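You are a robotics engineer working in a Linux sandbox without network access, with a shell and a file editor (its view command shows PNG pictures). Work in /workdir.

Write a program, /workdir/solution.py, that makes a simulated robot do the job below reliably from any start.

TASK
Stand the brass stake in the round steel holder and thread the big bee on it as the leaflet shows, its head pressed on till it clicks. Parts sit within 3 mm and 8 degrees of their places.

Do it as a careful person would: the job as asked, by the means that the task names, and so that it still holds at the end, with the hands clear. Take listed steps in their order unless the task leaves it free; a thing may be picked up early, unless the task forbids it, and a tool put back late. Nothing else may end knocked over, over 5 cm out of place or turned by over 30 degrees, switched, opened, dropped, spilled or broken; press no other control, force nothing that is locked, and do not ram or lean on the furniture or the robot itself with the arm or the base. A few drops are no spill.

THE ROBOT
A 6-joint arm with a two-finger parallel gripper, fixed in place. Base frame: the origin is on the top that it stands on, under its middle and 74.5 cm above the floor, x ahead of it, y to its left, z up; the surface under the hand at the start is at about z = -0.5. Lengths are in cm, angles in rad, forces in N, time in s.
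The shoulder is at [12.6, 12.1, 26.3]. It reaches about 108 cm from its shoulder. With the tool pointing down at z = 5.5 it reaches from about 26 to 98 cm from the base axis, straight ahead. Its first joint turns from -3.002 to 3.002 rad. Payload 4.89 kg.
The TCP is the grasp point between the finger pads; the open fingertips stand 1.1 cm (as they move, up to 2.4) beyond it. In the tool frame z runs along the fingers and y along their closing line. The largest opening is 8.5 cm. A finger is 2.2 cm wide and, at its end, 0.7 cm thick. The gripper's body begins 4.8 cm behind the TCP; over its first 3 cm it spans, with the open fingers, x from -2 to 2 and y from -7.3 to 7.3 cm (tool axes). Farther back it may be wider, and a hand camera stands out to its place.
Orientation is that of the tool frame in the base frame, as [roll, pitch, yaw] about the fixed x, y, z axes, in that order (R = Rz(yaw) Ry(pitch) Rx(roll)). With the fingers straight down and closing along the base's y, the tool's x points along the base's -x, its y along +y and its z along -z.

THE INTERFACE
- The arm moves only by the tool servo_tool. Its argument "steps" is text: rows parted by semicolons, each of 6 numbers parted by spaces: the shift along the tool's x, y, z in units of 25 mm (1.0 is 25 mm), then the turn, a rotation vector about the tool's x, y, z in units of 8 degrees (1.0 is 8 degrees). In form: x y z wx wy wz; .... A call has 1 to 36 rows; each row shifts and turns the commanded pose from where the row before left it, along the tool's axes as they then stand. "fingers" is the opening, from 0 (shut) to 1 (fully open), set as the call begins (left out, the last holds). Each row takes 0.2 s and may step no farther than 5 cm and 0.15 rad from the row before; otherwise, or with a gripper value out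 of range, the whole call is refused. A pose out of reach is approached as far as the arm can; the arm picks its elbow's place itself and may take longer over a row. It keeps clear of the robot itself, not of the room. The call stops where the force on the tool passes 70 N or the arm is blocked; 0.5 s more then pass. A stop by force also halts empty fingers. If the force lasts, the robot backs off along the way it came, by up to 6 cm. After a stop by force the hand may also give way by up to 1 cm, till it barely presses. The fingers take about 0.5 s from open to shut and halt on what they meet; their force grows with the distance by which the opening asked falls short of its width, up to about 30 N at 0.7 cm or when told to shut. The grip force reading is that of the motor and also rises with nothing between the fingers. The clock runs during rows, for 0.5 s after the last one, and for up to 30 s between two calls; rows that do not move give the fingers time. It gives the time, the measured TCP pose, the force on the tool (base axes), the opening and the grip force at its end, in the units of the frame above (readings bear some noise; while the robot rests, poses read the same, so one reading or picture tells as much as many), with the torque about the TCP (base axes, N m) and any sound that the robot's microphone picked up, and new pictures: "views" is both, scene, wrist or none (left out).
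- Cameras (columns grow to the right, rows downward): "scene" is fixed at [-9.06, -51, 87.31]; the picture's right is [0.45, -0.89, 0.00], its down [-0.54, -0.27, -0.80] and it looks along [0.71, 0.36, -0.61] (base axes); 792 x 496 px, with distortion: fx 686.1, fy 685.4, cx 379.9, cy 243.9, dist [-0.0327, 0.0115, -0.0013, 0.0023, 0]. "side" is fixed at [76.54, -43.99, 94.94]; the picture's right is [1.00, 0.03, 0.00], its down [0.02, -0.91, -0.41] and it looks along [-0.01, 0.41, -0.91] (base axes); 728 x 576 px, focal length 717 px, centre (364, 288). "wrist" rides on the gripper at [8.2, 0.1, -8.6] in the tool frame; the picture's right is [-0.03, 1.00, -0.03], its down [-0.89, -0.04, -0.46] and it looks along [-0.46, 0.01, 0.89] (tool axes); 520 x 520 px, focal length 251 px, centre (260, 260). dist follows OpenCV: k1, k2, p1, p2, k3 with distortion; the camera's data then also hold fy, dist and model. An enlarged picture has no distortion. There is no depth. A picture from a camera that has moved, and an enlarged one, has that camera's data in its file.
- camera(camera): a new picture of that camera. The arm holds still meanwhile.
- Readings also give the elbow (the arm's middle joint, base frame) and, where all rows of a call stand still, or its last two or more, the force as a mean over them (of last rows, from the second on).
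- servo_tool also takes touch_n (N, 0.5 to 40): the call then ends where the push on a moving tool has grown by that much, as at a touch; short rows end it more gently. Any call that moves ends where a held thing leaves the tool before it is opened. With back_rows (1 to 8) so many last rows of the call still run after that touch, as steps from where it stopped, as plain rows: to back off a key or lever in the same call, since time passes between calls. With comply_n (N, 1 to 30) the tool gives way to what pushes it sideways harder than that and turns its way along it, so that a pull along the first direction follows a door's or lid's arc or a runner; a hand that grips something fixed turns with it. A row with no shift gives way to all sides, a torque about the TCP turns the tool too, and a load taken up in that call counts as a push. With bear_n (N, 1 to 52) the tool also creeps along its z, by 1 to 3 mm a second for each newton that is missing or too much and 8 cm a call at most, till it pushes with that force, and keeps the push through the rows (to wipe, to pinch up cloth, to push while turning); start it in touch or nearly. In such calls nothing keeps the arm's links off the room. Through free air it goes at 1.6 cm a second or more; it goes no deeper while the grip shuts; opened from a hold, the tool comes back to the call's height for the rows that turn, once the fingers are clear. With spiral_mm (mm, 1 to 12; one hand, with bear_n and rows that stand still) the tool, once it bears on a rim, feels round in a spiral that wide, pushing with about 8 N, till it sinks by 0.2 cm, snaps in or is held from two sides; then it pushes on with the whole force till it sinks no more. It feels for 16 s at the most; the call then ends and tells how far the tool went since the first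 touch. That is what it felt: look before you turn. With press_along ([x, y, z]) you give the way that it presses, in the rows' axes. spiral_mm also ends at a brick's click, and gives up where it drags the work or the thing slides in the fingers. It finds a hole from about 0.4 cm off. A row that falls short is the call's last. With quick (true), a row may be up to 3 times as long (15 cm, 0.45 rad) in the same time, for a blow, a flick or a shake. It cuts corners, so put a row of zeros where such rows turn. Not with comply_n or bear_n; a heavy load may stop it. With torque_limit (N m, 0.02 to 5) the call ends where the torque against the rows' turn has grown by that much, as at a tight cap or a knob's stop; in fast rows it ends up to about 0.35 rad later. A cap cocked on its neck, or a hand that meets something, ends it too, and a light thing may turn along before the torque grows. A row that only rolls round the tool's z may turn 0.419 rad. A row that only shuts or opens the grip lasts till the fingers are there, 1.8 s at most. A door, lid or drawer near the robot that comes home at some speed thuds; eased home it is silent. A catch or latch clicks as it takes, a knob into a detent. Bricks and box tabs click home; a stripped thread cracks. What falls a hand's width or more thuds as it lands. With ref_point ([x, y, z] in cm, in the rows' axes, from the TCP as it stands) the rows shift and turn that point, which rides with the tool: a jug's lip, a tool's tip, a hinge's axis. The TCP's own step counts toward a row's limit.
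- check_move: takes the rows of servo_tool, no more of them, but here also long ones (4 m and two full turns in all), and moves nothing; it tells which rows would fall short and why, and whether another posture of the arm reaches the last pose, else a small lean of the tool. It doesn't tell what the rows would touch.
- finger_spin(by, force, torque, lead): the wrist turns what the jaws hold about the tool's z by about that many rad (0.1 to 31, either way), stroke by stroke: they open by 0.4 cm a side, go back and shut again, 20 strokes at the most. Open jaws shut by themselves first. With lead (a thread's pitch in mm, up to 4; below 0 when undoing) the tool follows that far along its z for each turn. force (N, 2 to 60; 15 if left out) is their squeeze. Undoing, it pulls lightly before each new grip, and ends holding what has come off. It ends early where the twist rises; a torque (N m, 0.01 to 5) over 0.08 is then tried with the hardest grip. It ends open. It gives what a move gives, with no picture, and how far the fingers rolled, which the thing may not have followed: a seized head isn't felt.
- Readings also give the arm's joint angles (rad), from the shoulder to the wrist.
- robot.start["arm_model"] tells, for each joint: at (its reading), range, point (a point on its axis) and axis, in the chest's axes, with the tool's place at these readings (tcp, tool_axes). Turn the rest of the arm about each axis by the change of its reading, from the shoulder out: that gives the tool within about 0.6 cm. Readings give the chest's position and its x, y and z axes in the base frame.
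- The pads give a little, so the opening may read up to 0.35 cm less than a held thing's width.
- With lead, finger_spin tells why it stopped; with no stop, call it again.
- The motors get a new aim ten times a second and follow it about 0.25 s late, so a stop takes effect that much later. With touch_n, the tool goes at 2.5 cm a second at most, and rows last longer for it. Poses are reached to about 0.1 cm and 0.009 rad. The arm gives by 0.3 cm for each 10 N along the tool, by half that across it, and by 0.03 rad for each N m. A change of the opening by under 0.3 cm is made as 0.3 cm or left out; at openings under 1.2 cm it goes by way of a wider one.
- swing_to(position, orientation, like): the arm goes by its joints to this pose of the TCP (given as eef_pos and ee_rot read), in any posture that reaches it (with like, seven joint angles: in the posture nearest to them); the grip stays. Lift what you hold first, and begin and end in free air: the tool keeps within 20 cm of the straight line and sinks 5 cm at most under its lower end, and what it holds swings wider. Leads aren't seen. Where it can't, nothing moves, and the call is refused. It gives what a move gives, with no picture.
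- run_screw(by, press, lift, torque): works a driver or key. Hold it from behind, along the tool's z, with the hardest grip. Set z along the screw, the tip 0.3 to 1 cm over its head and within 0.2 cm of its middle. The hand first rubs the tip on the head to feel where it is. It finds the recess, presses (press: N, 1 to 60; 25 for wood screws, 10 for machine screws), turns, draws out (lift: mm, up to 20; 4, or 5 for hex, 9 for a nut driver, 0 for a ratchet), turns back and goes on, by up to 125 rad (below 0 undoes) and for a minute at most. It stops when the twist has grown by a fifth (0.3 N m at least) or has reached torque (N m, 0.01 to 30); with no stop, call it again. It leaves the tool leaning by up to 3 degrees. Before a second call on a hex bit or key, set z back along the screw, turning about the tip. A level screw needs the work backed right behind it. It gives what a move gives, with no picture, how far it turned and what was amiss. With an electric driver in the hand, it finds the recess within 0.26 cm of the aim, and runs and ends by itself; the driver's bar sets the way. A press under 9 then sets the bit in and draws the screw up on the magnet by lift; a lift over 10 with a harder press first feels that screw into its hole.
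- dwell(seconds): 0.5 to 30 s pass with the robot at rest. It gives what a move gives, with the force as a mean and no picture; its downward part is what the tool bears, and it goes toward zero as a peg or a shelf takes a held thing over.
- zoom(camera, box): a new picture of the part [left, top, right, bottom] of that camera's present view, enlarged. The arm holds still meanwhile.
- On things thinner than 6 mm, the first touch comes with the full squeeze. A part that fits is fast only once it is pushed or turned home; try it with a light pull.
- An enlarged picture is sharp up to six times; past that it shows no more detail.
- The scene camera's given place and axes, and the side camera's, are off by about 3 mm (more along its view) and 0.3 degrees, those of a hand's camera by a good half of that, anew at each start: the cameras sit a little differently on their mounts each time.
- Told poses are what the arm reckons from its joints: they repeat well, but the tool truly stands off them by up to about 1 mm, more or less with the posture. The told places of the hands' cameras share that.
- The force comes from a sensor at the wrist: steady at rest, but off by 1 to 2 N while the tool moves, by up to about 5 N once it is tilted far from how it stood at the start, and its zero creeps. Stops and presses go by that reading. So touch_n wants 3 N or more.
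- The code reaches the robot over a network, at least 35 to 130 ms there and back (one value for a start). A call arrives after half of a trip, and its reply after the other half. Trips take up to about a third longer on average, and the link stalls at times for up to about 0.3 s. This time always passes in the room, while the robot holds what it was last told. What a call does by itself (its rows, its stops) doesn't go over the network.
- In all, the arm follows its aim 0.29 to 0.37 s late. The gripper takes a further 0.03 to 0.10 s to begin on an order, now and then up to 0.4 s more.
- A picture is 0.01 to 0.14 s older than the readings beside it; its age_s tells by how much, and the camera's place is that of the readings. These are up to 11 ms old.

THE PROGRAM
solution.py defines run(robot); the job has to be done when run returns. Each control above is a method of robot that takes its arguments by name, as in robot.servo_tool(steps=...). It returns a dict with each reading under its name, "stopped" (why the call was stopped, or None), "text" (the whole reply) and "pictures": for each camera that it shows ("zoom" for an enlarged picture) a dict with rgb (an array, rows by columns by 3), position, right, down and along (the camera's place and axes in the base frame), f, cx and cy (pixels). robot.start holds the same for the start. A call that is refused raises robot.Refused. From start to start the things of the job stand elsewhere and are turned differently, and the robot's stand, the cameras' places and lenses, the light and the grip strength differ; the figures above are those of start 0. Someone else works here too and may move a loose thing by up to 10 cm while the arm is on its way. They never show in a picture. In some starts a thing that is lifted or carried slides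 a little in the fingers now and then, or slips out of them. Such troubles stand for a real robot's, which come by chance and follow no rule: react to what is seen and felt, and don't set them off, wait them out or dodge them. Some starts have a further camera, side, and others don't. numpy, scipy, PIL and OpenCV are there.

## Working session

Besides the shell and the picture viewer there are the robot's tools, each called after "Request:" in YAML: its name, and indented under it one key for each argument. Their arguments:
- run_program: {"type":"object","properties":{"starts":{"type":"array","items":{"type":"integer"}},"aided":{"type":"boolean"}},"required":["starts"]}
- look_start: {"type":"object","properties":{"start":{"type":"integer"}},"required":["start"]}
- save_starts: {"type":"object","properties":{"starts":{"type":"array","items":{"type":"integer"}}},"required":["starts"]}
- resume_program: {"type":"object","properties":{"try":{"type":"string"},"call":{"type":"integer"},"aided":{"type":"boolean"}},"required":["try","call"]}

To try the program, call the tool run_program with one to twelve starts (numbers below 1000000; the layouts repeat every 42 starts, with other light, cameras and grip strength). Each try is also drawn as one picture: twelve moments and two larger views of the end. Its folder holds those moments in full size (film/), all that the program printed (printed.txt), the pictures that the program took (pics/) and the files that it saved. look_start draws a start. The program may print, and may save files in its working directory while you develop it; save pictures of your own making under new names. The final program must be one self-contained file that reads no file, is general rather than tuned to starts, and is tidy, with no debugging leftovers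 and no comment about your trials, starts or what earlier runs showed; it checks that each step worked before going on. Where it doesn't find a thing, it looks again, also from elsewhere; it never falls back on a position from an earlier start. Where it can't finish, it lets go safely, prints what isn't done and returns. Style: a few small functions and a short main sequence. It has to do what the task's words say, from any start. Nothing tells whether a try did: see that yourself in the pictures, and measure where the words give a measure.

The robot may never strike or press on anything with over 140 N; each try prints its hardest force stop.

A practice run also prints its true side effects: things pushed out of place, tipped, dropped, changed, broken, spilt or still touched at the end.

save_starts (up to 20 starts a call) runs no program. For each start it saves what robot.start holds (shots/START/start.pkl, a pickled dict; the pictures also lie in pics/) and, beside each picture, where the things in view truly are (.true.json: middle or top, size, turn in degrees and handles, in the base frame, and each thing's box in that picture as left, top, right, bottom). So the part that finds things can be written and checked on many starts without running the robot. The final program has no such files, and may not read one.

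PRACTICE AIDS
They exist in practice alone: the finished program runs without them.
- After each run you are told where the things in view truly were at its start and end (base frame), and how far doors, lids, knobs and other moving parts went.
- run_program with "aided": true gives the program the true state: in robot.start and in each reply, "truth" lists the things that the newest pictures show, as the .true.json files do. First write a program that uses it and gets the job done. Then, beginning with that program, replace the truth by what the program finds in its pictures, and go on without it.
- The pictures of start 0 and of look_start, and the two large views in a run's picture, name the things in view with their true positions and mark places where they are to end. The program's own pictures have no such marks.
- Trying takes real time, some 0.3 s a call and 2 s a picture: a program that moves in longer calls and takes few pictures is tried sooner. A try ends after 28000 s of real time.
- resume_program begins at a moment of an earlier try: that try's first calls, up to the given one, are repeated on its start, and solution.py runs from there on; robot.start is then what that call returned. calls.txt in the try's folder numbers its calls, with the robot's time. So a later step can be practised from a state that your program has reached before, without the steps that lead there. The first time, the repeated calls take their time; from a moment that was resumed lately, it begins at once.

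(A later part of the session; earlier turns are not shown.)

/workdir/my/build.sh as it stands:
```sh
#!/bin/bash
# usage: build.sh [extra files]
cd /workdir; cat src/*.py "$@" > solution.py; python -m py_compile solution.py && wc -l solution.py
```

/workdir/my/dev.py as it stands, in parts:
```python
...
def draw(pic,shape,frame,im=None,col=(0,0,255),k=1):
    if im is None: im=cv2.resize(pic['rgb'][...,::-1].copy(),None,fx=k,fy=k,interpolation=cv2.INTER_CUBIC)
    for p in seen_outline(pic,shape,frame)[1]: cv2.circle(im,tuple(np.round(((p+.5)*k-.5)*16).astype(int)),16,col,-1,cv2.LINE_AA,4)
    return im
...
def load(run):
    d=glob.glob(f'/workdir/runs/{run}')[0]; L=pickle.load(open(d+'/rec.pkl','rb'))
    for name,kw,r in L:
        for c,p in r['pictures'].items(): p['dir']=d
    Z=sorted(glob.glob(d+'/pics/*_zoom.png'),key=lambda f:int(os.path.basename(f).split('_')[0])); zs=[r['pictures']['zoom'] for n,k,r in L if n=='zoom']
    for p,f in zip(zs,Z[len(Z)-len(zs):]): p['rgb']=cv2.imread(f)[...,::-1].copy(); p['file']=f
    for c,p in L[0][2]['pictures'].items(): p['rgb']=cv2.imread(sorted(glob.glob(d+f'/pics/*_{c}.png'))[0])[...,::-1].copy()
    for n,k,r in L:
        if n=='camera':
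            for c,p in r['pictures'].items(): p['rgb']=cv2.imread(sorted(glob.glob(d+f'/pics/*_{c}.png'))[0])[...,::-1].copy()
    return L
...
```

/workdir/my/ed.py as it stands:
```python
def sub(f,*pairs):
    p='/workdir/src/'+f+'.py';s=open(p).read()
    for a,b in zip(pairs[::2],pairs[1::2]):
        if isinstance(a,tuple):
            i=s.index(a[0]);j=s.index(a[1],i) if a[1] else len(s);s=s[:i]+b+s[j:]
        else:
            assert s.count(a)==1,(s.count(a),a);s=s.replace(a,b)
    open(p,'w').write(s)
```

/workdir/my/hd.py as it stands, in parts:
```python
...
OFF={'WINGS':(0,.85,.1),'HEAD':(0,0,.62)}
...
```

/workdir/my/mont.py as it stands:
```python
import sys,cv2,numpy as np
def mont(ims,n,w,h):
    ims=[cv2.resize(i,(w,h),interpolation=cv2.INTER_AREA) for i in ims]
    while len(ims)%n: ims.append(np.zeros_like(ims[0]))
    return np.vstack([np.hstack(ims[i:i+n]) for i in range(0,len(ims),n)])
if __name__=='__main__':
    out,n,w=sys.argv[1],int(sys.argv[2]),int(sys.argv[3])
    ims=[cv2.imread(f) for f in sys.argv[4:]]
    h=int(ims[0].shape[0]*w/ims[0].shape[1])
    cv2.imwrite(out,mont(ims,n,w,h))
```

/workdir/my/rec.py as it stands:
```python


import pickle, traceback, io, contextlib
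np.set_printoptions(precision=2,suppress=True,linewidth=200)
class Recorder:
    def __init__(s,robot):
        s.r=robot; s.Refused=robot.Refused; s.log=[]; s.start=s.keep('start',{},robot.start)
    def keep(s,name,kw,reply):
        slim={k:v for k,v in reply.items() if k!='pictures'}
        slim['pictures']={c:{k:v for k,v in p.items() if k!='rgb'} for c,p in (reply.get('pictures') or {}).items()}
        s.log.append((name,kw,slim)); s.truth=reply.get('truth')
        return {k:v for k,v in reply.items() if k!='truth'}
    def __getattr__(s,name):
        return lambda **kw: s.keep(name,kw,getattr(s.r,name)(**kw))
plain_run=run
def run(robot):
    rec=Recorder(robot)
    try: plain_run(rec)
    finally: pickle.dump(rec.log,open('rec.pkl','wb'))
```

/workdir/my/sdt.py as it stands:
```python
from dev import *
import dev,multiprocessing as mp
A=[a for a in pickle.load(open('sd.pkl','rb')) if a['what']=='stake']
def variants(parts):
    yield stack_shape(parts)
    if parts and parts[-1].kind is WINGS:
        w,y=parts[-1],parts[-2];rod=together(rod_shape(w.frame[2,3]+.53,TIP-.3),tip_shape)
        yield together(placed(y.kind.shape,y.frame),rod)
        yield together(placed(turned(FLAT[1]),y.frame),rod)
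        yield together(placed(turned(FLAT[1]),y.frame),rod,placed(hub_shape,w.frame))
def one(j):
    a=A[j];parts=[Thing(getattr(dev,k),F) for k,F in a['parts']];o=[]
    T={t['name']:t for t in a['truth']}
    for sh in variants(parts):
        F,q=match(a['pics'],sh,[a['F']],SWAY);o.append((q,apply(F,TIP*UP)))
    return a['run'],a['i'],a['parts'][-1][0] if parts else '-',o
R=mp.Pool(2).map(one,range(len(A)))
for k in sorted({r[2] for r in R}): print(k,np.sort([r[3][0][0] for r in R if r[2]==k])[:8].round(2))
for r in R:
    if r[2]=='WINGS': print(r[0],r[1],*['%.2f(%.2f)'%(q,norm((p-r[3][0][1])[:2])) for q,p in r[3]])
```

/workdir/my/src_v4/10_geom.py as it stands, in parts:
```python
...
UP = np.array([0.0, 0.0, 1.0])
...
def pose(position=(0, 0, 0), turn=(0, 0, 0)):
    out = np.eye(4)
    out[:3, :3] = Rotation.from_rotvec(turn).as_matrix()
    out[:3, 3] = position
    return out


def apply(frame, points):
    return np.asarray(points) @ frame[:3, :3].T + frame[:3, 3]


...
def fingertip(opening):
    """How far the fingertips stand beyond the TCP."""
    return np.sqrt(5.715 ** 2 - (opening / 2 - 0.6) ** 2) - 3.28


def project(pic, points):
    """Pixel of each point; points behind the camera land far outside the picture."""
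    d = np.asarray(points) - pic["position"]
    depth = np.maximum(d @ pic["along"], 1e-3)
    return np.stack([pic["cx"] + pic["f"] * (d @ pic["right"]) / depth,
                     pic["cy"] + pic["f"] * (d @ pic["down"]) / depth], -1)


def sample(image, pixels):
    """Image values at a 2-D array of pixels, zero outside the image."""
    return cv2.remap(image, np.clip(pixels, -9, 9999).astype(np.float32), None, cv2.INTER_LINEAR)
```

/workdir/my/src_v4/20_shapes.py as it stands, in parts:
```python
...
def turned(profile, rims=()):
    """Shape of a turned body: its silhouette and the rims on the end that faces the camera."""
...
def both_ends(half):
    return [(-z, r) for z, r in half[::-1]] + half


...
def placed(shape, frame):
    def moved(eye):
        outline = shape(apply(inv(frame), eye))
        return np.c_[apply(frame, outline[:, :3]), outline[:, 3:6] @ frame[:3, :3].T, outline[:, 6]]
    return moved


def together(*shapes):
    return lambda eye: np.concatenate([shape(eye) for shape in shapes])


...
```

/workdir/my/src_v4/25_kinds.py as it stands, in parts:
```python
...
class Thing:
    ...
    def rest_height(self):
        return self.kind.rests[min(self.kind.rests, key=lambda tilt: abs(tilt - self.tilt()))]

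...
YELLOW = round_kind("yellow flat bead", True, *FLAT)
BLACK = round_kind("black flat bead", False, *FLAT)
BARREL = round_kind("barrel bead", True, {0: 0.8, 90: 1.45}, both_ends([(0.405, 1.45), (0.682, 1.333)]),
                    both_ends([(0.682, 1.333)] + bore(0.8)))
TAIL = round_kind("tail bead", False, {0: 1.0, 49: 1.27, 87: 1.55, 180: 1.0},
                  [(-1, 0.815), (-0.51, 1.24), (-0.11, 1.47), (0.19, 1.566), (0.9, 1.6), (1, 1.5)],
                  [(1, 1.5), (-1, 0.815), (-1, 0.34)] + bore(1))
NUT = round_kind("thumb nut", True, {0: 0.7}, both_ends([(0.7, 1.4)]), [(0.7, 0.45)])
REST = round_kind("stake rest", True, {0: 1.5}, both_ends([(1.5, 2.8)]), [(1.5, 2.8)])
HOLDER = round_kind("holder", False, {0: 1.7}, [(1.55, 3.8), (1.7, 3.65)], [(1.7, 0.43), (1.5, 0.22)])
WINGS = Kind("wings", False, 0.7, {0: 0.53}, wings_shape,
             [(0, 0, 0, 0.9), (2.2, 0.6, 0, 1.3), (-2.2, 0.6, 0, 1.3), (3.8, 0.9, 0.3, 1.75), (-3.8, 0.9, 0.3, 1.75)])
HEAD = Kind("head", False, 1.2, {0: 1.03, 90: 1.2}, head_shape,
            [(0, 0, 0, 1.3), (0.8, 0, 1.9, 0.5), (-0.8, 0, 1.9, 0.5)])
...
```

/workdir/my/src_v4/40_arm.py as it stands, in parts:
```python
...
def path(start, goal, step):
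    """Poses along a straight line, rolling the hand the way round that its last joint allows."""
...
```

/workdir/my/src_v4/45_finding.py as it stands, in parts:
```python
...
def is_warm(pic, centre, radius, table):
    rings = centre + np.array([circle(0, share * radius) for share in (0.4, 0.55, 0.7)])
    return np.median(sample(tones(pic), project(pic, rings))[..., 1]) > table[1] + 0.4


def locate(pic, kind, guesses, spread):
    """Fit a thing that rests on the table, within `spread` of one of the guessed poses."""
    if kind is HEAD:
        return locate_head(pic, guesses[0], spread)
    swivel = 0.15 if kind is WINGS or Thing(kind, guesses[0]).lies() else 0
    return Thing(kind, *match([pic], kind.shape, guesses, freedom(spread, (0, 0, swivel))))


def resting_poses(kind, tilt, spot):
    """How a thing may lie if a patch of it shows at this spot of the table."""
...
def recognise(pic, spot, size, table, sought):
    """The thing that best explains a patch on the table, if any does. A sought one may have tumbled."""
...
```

```bash
kill -- -$(cat /tmp/bash_jobs.1000/59e2d5d7a3e7/pid); cd /workdir/my; sed -i "s/F,q=match(a\['pics'\]/F,q=match([dict(p) for p in a['pics']]/" sdt.py; time timeout 250 python sdt.py;  cat > rt.py <<'E'
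from dev import *
import dev,multiprocessing as mp
from hd import OFF
KN={v:k for k,v in vars(dev).items() if isinstance(v,Kind)}
A=[a for a in pickle.load(open('sd.pkl','rb')) if a['what']=='rec']
_l=dev.locate
def one(j):
    a=A[j];o=[]
    t=min(a['truth'],key=lambda t:norm((t['centre']-a['spot'])[:2]),default=None)
    if t is None: return None
    for z in (.4,.1,0):
        dev.locate=lambda p,k,g,s:_l(p,k,g,(*s[:2],z))
        th=recognise(dict(a['pic']),a['spot'],a['size'],a['tone'],getattr(dev,a['sought']))
        o.append((KN[th.kind],th.quality,norm((apply(th.frame,OFF.get(KN[th.kind],(0,0,0)))-t['centre'])[:2])) if th else ('-',0,0))
    return t['name'],a['run'],a['i'],o
R=[r for r in mp.Pool(2).map(one,range(len(A))) if r]
for n in sorted({r[0] for r in R}):
    S=[r for r in R if r[0]==n];print(n,len(S))
    for v in range(3): print('    ',{k:sum(r[3][v][0]==k for r in S) for k in {r[3][v][0] for r in S}},'q',np.sort([r[3][v][1] for r in S])[:3].round(2),'err',np.sort([r[3][v][2] for r in S])[-3:].round(2))
E
time timeout 300 python rt.py
```

```text
- [0.53 0.57 0.59 0.6  0.64 0.67 0.69 0.7 ]
BARREL [0.51 0.53 0.58 0.61 0.7  0.73 0.73 0.74]
BLACK [0.15 0.16 0.51 0.59 0.62 0.63 0.64 0.66]
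HEAD [0.38 0.51 0.53 0.53 0.54 0.57 0.63 0.64]
TAIL [0.51 0.55 0.64 0.64 0.66 0.67 0.69 0.7 ]
WINGS [0.1  0.11 0.36 0.39 0.45 0.48 0.48 0.5 ]
YELLOW [0.53 0.53 0.59 0.59 0.62 0.63 0.64 0.66]
027_start100 228 0.57(0.00) 0.56(0.00) 0.68(0.01) 0.58(0.01)
027_start100 275 0.54(0.00) 0.59(0.01) 0.71(0.01) 0.57(0.01)
027_start101 189 0.50(0.00) 0.54(0.03) 0.65(0.04) 0.53(0.04)
027_start101 201 0.56(0.00) 0.59(0.00) 0.71(0.00) 0.59(0.01)
027_start102 231 0.48(0.00) 0.62(0.07) 0.73(0.08) 0.61(0.07)
027_start102 243 0.56(0.00) 0.64(0.00) 0.74(0.00) 0.60(0.00)
027_start103 191 0.48(0.00) 0.58(0.01) 0.68(0.02) 0.53(0.03)
027_start103 203 0.53(0.00) 0.60(0.01) 0.71(0.01) 0.54(0.00)
027_start104 195 0.57(0.00) 0.54(0.00) 0.70(0.00) 0.61(0.00)
027_start104 207 0.60(0.00) 0.59(0.00) 0.73(0.00) 0.62(0.00)
027_start105 178 0.57(0.00) 0.61(0.01) 0.73(0.01) 0.52(0.01)
027_start105 190 0.60(0.00) 0.65(0.01) 0.72(0.02) 0.50(0.01)
027_start106 221 0.58(0.00) 0.60(0.00) 0.72(0.00) 0.60(0.00)
027_start106 233 0.52(0.00) 0.60(0.01) 0.72(0.01) 0.56(0.03)
027_start107 199 0.45(0.00) 0.47(0.01) 0.53(0.01) 0.48(0.00)
027_start107 211 0.51(0.00) 0.57(0.04) 0.66(0.05) 0.55(0.00)
027_start108 181 0.39(0.00) 0.55(0.15) 0.66(0.15) 0.46(0.01)
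027_start108 193 0.10(0.00) 0.50(1.24) 0.58(1.24) 0.40(1.24)
027_start108 197 0.11(0.00) 0.38(0.33) 0.49(0.38) 0.35(0.39)
027_start108 242 0.36(0.00) 0.45(0.12) 0.52(0.01) 0.40(0.01)
027_start109 193 0.52(0.00) 0.57(0.01) 0.65(0.01) 0.54(0.00)
027_start109 205 0.56(0.00) 0.61(0.00) 0.69(0.00) 0.57(0.00)
027_start110 224 0.51(0.00) 0.46(0.00) 0.58(0.00) 0.51(0.00)
027_start110 236 0.58(0.00) 0.56(0.00) 0.69(0.00) 0.61(0.00)
027_start111 287 0.52(0.00) 0.57(0.01) 0.68(0.02) 0.55(0.01)
027_start111 300 0.52(0.00) 0.58(0.05) 0.73(0.06) 0.56(0.00)
barrel bead 10
     {'BARREL': 8, 'HOLDER': 1, '-': 1} q [0.   0.59 0.91] err [0.2  0.31 0.58]
     {'BARREL': 8, 'HOLDER': 1, '-': 1} q [0.   0.57 0.92] err [0.2  0.31 0.59]
     {'BARREL': 8, 'HOLDER': 1, '-': 1} q [0.   0.58 0.92] err [0.19 0.31 0.59]
bee head 10
     {'HEAD': 10} q [0.71 0.72 0.78] err [0.53 0.58 0.81]
     {'HEAD': 10} q [0.6  0.64 0.7 ] err [0.27 0.29 0.33]
     {'HEAD': 10} q [0.58 0.6  0.64] err [0.25 0.26 0.32]
brass stake 2
     {'HOLDER': 1, 'REST': 1} q [0.72 0.83] err [0.12 0.2 ]
     {'HOLDER': 1, 'REST': 1} q [0.72 0.83] err [0.15 0.2 ]
     {'HOLDER': 1, 'REST': 1} q [0.68 0.84] err [0.16 0.22]
can strip 34
     {'YELLOW': 1, '-': 33} q [0. 0. 0.] err [0.  0.  8.5]
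     {'YELLOW': 1, '-': 33} q [0. 0. 0.] err [0.   0.   8.49]
     {'YELLOW': 1, '-': 33} q [0. 0. 0.] err [0.   0.   8.49]
cutter die 21
     {'HEAD': 2, '-': 19} q [0. 0. 0.] err [0.   3.   3.87]
     {'WINGS': 1, 'HEAD': 2, '-': 18} q [0. 0. 0.] err [3.09 3.12 4.86]
     {'WINGS': 1, 'HEAD': 3, '-': 17} q [0. 0. 0.] err [3.12 3.6  4.86]
flat bead 12
     {'HOLDER': 2, 'BLACK': 2, 'YELLOW': 7, '-': 1} q [0.   0.64 0.79] err [0.26 0.32 0.46]
     {'HOLDER': 2, 'BLACK': 2, 'YELLOW': 7, '-': 1} q [0.   0.64 0.78] err [0.26 0.32 0.46]
     {'HOLDER': 2, 'BLACK': 2, 'YELLOW': 7, '-': 1} q [0.   0.64 0.77] err [0.27 0.32 0.47]
guide plate 30
     {'HEAD': 6, '-': 24} q [0. 0. 0.] err [3.07 5.87 5.87]
     {'HEAD': 7, '-': 23} q [0. 0. 0.] err [3.01 5.96 6.11]
     {'HEAD': 6, '-': 24} q [0. 0. 0.] err [3.   3.   6.12]
pair of large wings 11
     {'HOLDER': 3, 'WINGS': 6, '-': 2} q [0.   0.   0.54] err [0.31 0.67 0.81]
     {'HOLDER': 3, 'WINGS': 6, '-': 2} q [0.   0.   0.54] err [0.31 0.68 0.81]
     {'HOLDER': 3, 'WINGS': 6, '-': 2} q [0.   0.   0.54] err [0.31 0.69 0.81]
round steel holder 8
     {'HOLDER': 3, '-': 5} q [0. 0. 0.] err [0.14 0.22 1.41]
     {'HOLDER': 2, '-': 6} q [0. 0. 0.] err [0.   0.14 0.21]
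     {'HOLDER': 2, '-': 6} q [0. 0. 0.] err [0.   0.14 0.21]
tapered tail bead 1
     {'TAIL': 1} q [0.76] err [0.16]
     {'TAIL': 1} q [0.75] err [0.14]
     {'TAIL': 1} q [0.75] err [0.14]
thumb nut 36
     {'NUT': 20, '-': 16} q [0. 0. 0.] err [0.25 0.26 0.37]
     {'NUT': 20, '-': 16} q [0. 0. 0.] err [0.23 0.24 0.26]
     {'NUT': 20, '-': 16} q [0. 0. 0.] err [0.24 0.25 0.28]
wooden stake rest 10
     {'-': 1, 'REST': 9} q [0.   0.83 0.85] err [0.19 0.2  0.27]
     {'-': 1, 'REST': 9} q [0.   0.83 0.85] err [0.22 0.23 0.28]
     {'-': 1, 'REST': 9} q [0.   0.77 0.81] err [0.31 0.31 0.32]
real	0m23.949s
user	0m45.757s
sys	0m0.526s

real	3m33.292s
user	6m41.982s
sys	0m0.744s
```

```bash
cd /workdir/my; python - <<'E'
from ed import sub
sub('45_finding',
('def recognise(','def socket_of'),'''def recognise(pic, spot, size, table, sought, height_doubt):
    """The thing that best explains a patch on the table, if any does. A sought one may have tumbled."""
    warm, found = is_warm(pic, spot + UP, size, table), []
    options = [(kind, 0) for kind in (YELLOW, BLACK, BARREL, TAIL, WINGS, HEAD, NUT, REST, HOLDER)]
    options += [(sought, tilt) for tilt in sought.rests if tilt] if sought else []
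    for kind, tilt in options:
        if kind.warm == warm and -0.9 < max(kind.radius, 1.2) - size < (1.3 if tilt else 0.9):
            spread = 0.45 if kind.radius < 1 else 1.3
            found.append(locate(pic, kind, resting_poses(kind, tilt, spot), (spread, spread, height_doubt)))
    found = [t for t in found if t.quality > 0.35 and abs(t.frame[2, 3] - t.rest_height() - spot[2]) < 2]
    return max(found, key=credit, default=None)


''')
sub('50_bench','        self.height = -0.5\n','        self.height, self.height_doubt = -0.5, 0.4\n',
'self.tone, sought)','self.tone, sought, self.height_doubt)',
'1 < norm((thing.frame - self.stake.frame)','2.5 < norm((thing.frame - self.stake.frame)')
sub('70_steps',
'        bench.height = arm.tool[2, 3] - fingertip(arm.width)\n','        bench.height, bench.height_doubt = arm.tool[2, 3] - fingertip(arm.width), 0.1\n',
'''    if top.kind is HEAD:
        return shape
''','''    if top.kind is HEAD:
        return shape
    if top.kind is WINGS:  # their brass hub hardly shows against the yellow bead below
        shape = together(shape, placed(turned(FLAT_PROFILE), parts[-2].frame))
''',
'if quality > 0.35 and abs(frame[2, 3]','if quality > 0.3 and abs(frame[2, 3]')
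sub('25_kinds','FLAT = {0: 0.55, 90: 1.8}, both_ends([(0.4, 1.8), (0.503, 1.755)]), both','FLAT_PROFILE = both_ends([(0.4, 1.8), (0.503, 1.755)])\nFLAT = {0: 0.55, 90: 1.8}, FLAT_PROFILE, both')
E
cat > rt2.py <<'E'
from dev import *
import dev,multiprocessing as mp
KN={v:k for k,v in vars(dev).items() if isinstance(v,Kind)}
A=[a for a in pickle.load(open('sd.pkl','rb')) if a['what']=='rec']
def one(j):
    a=A[j];o=[]
    t=min(a['truth'],key=lambda t:norm((t['centre']-a['spot'])[:2]),default=None)
    if t and t['name'] not in ('can strip','cutter die','guide plate'): return None
    th=recognise(dict(a['pic']),a['spot'],a['size'],a['tone'],getattr(dev,a['sought']),0.1)
    if th:
        im=draw(a['pic'],th.kind.shape,th.frame);cv2.putText(im,'%s %.2f'%(KN[th.kind],th.quality),(5,30),0,1,(255,0,0),2);return im
R=[r for r in mp.Pool(2).map(one,range(len(A))) if r is not None]
cv2.imwrite('a.png',mont(R,6,300,300))
E
time timeout 300 python rt2.py
```

```text
real	0m38.597s
user	1m15.060s
sys	0m0.545s
```

View /workdir/my/a.png

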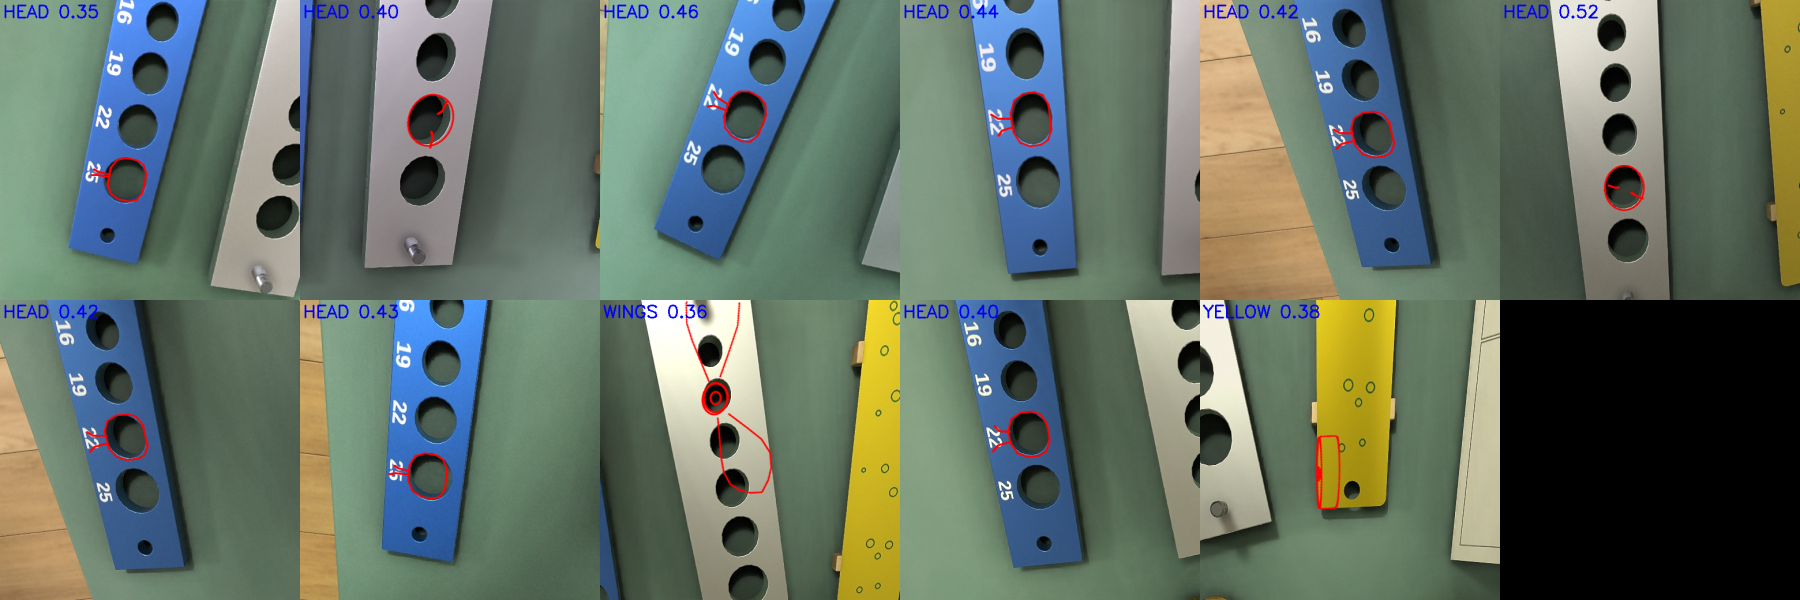

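```bash
cd /workdir/my; cat > leaf.py <<'E'
from dev import *
out=[]
for d in sorted(glob.glob('/workdir/runs/02[1-7]*')):
    try: L=load(os.path.basename(d))
    except Exception: continue
    T=[t for e in L for t in e[2].get('truth') or [] if t['name']=='bee leaflet']
    if not T: continue
    t=T[0];F=pose(t['centre'],np.radians(t['yaw'])*UP)
    u,v=np.meshgrid(np.linspace(-17,17,460),np.linspace(15,-15,400))
    a=np.radians(30)
    P=apply(F,np.stack([u,v*np.sin(a),v*np.cos(a)],-1))
    C=[p for c,p in L[0][2]['pictures'].items() if c=='side']
    if C:
        im=sample(C[0]['rgb'],project(C[0],P))[...,::-1].copy();cv2.putText(im,d[18:],(5,20),0,.7,(255,0,0),2);out.append(im)
print(len(out),t);cv2.imwrite('a.png',mont(out[-12:],4,460,400))
E
python leaf.py
```

```text
45 {'name': 'bee leaflet', 'centre': [43.5, -78.2, 12.9], 'size': [42.0, 19.3, 26.5], 'yaw': -82.0, 'tilt': 0, 'foot_top_z': [-0.4, 26.1]}
```

View /workdir/my/a.png

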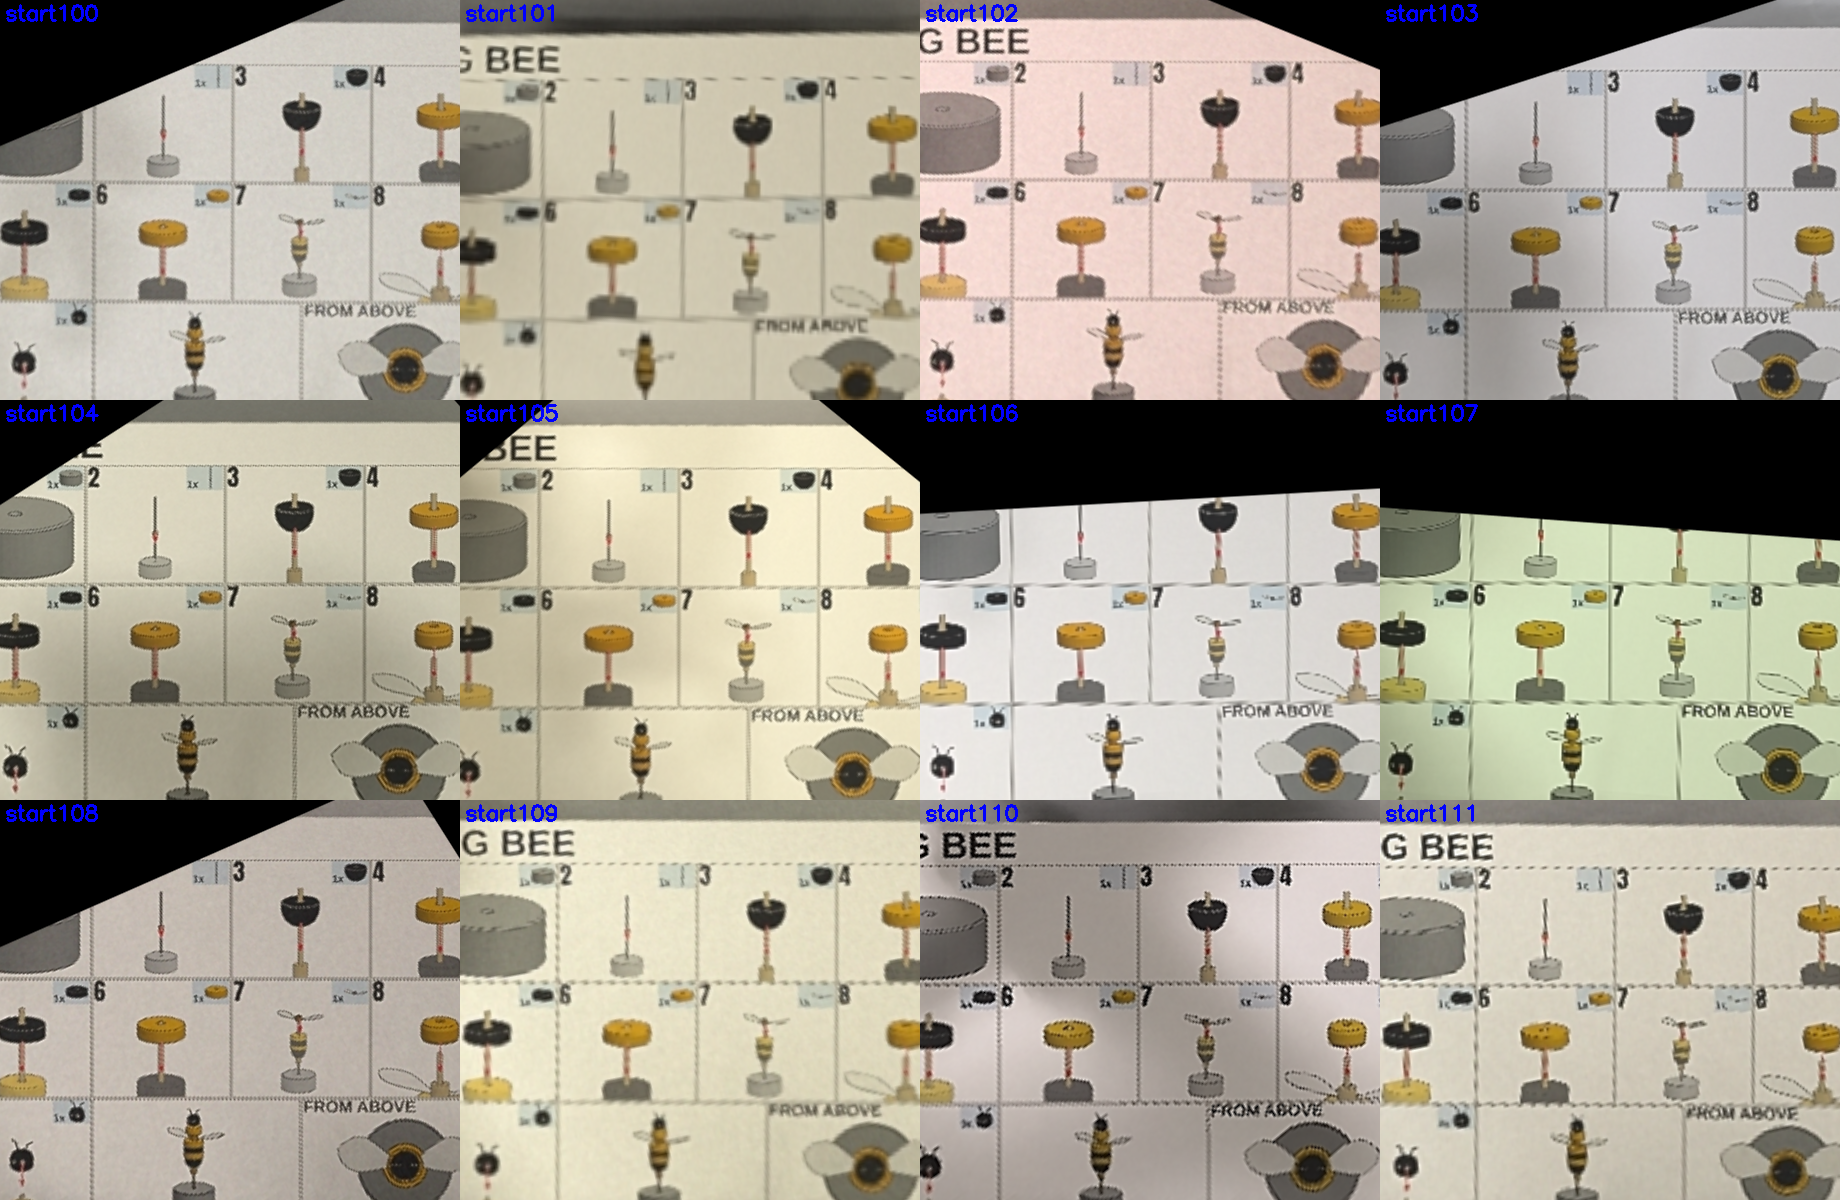

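```bash
cd /workdir/my; ./build.sh my/rec.py; rm -rf src_v5; cp -r ../src src_v5
```

```text
1260 solution.py
```

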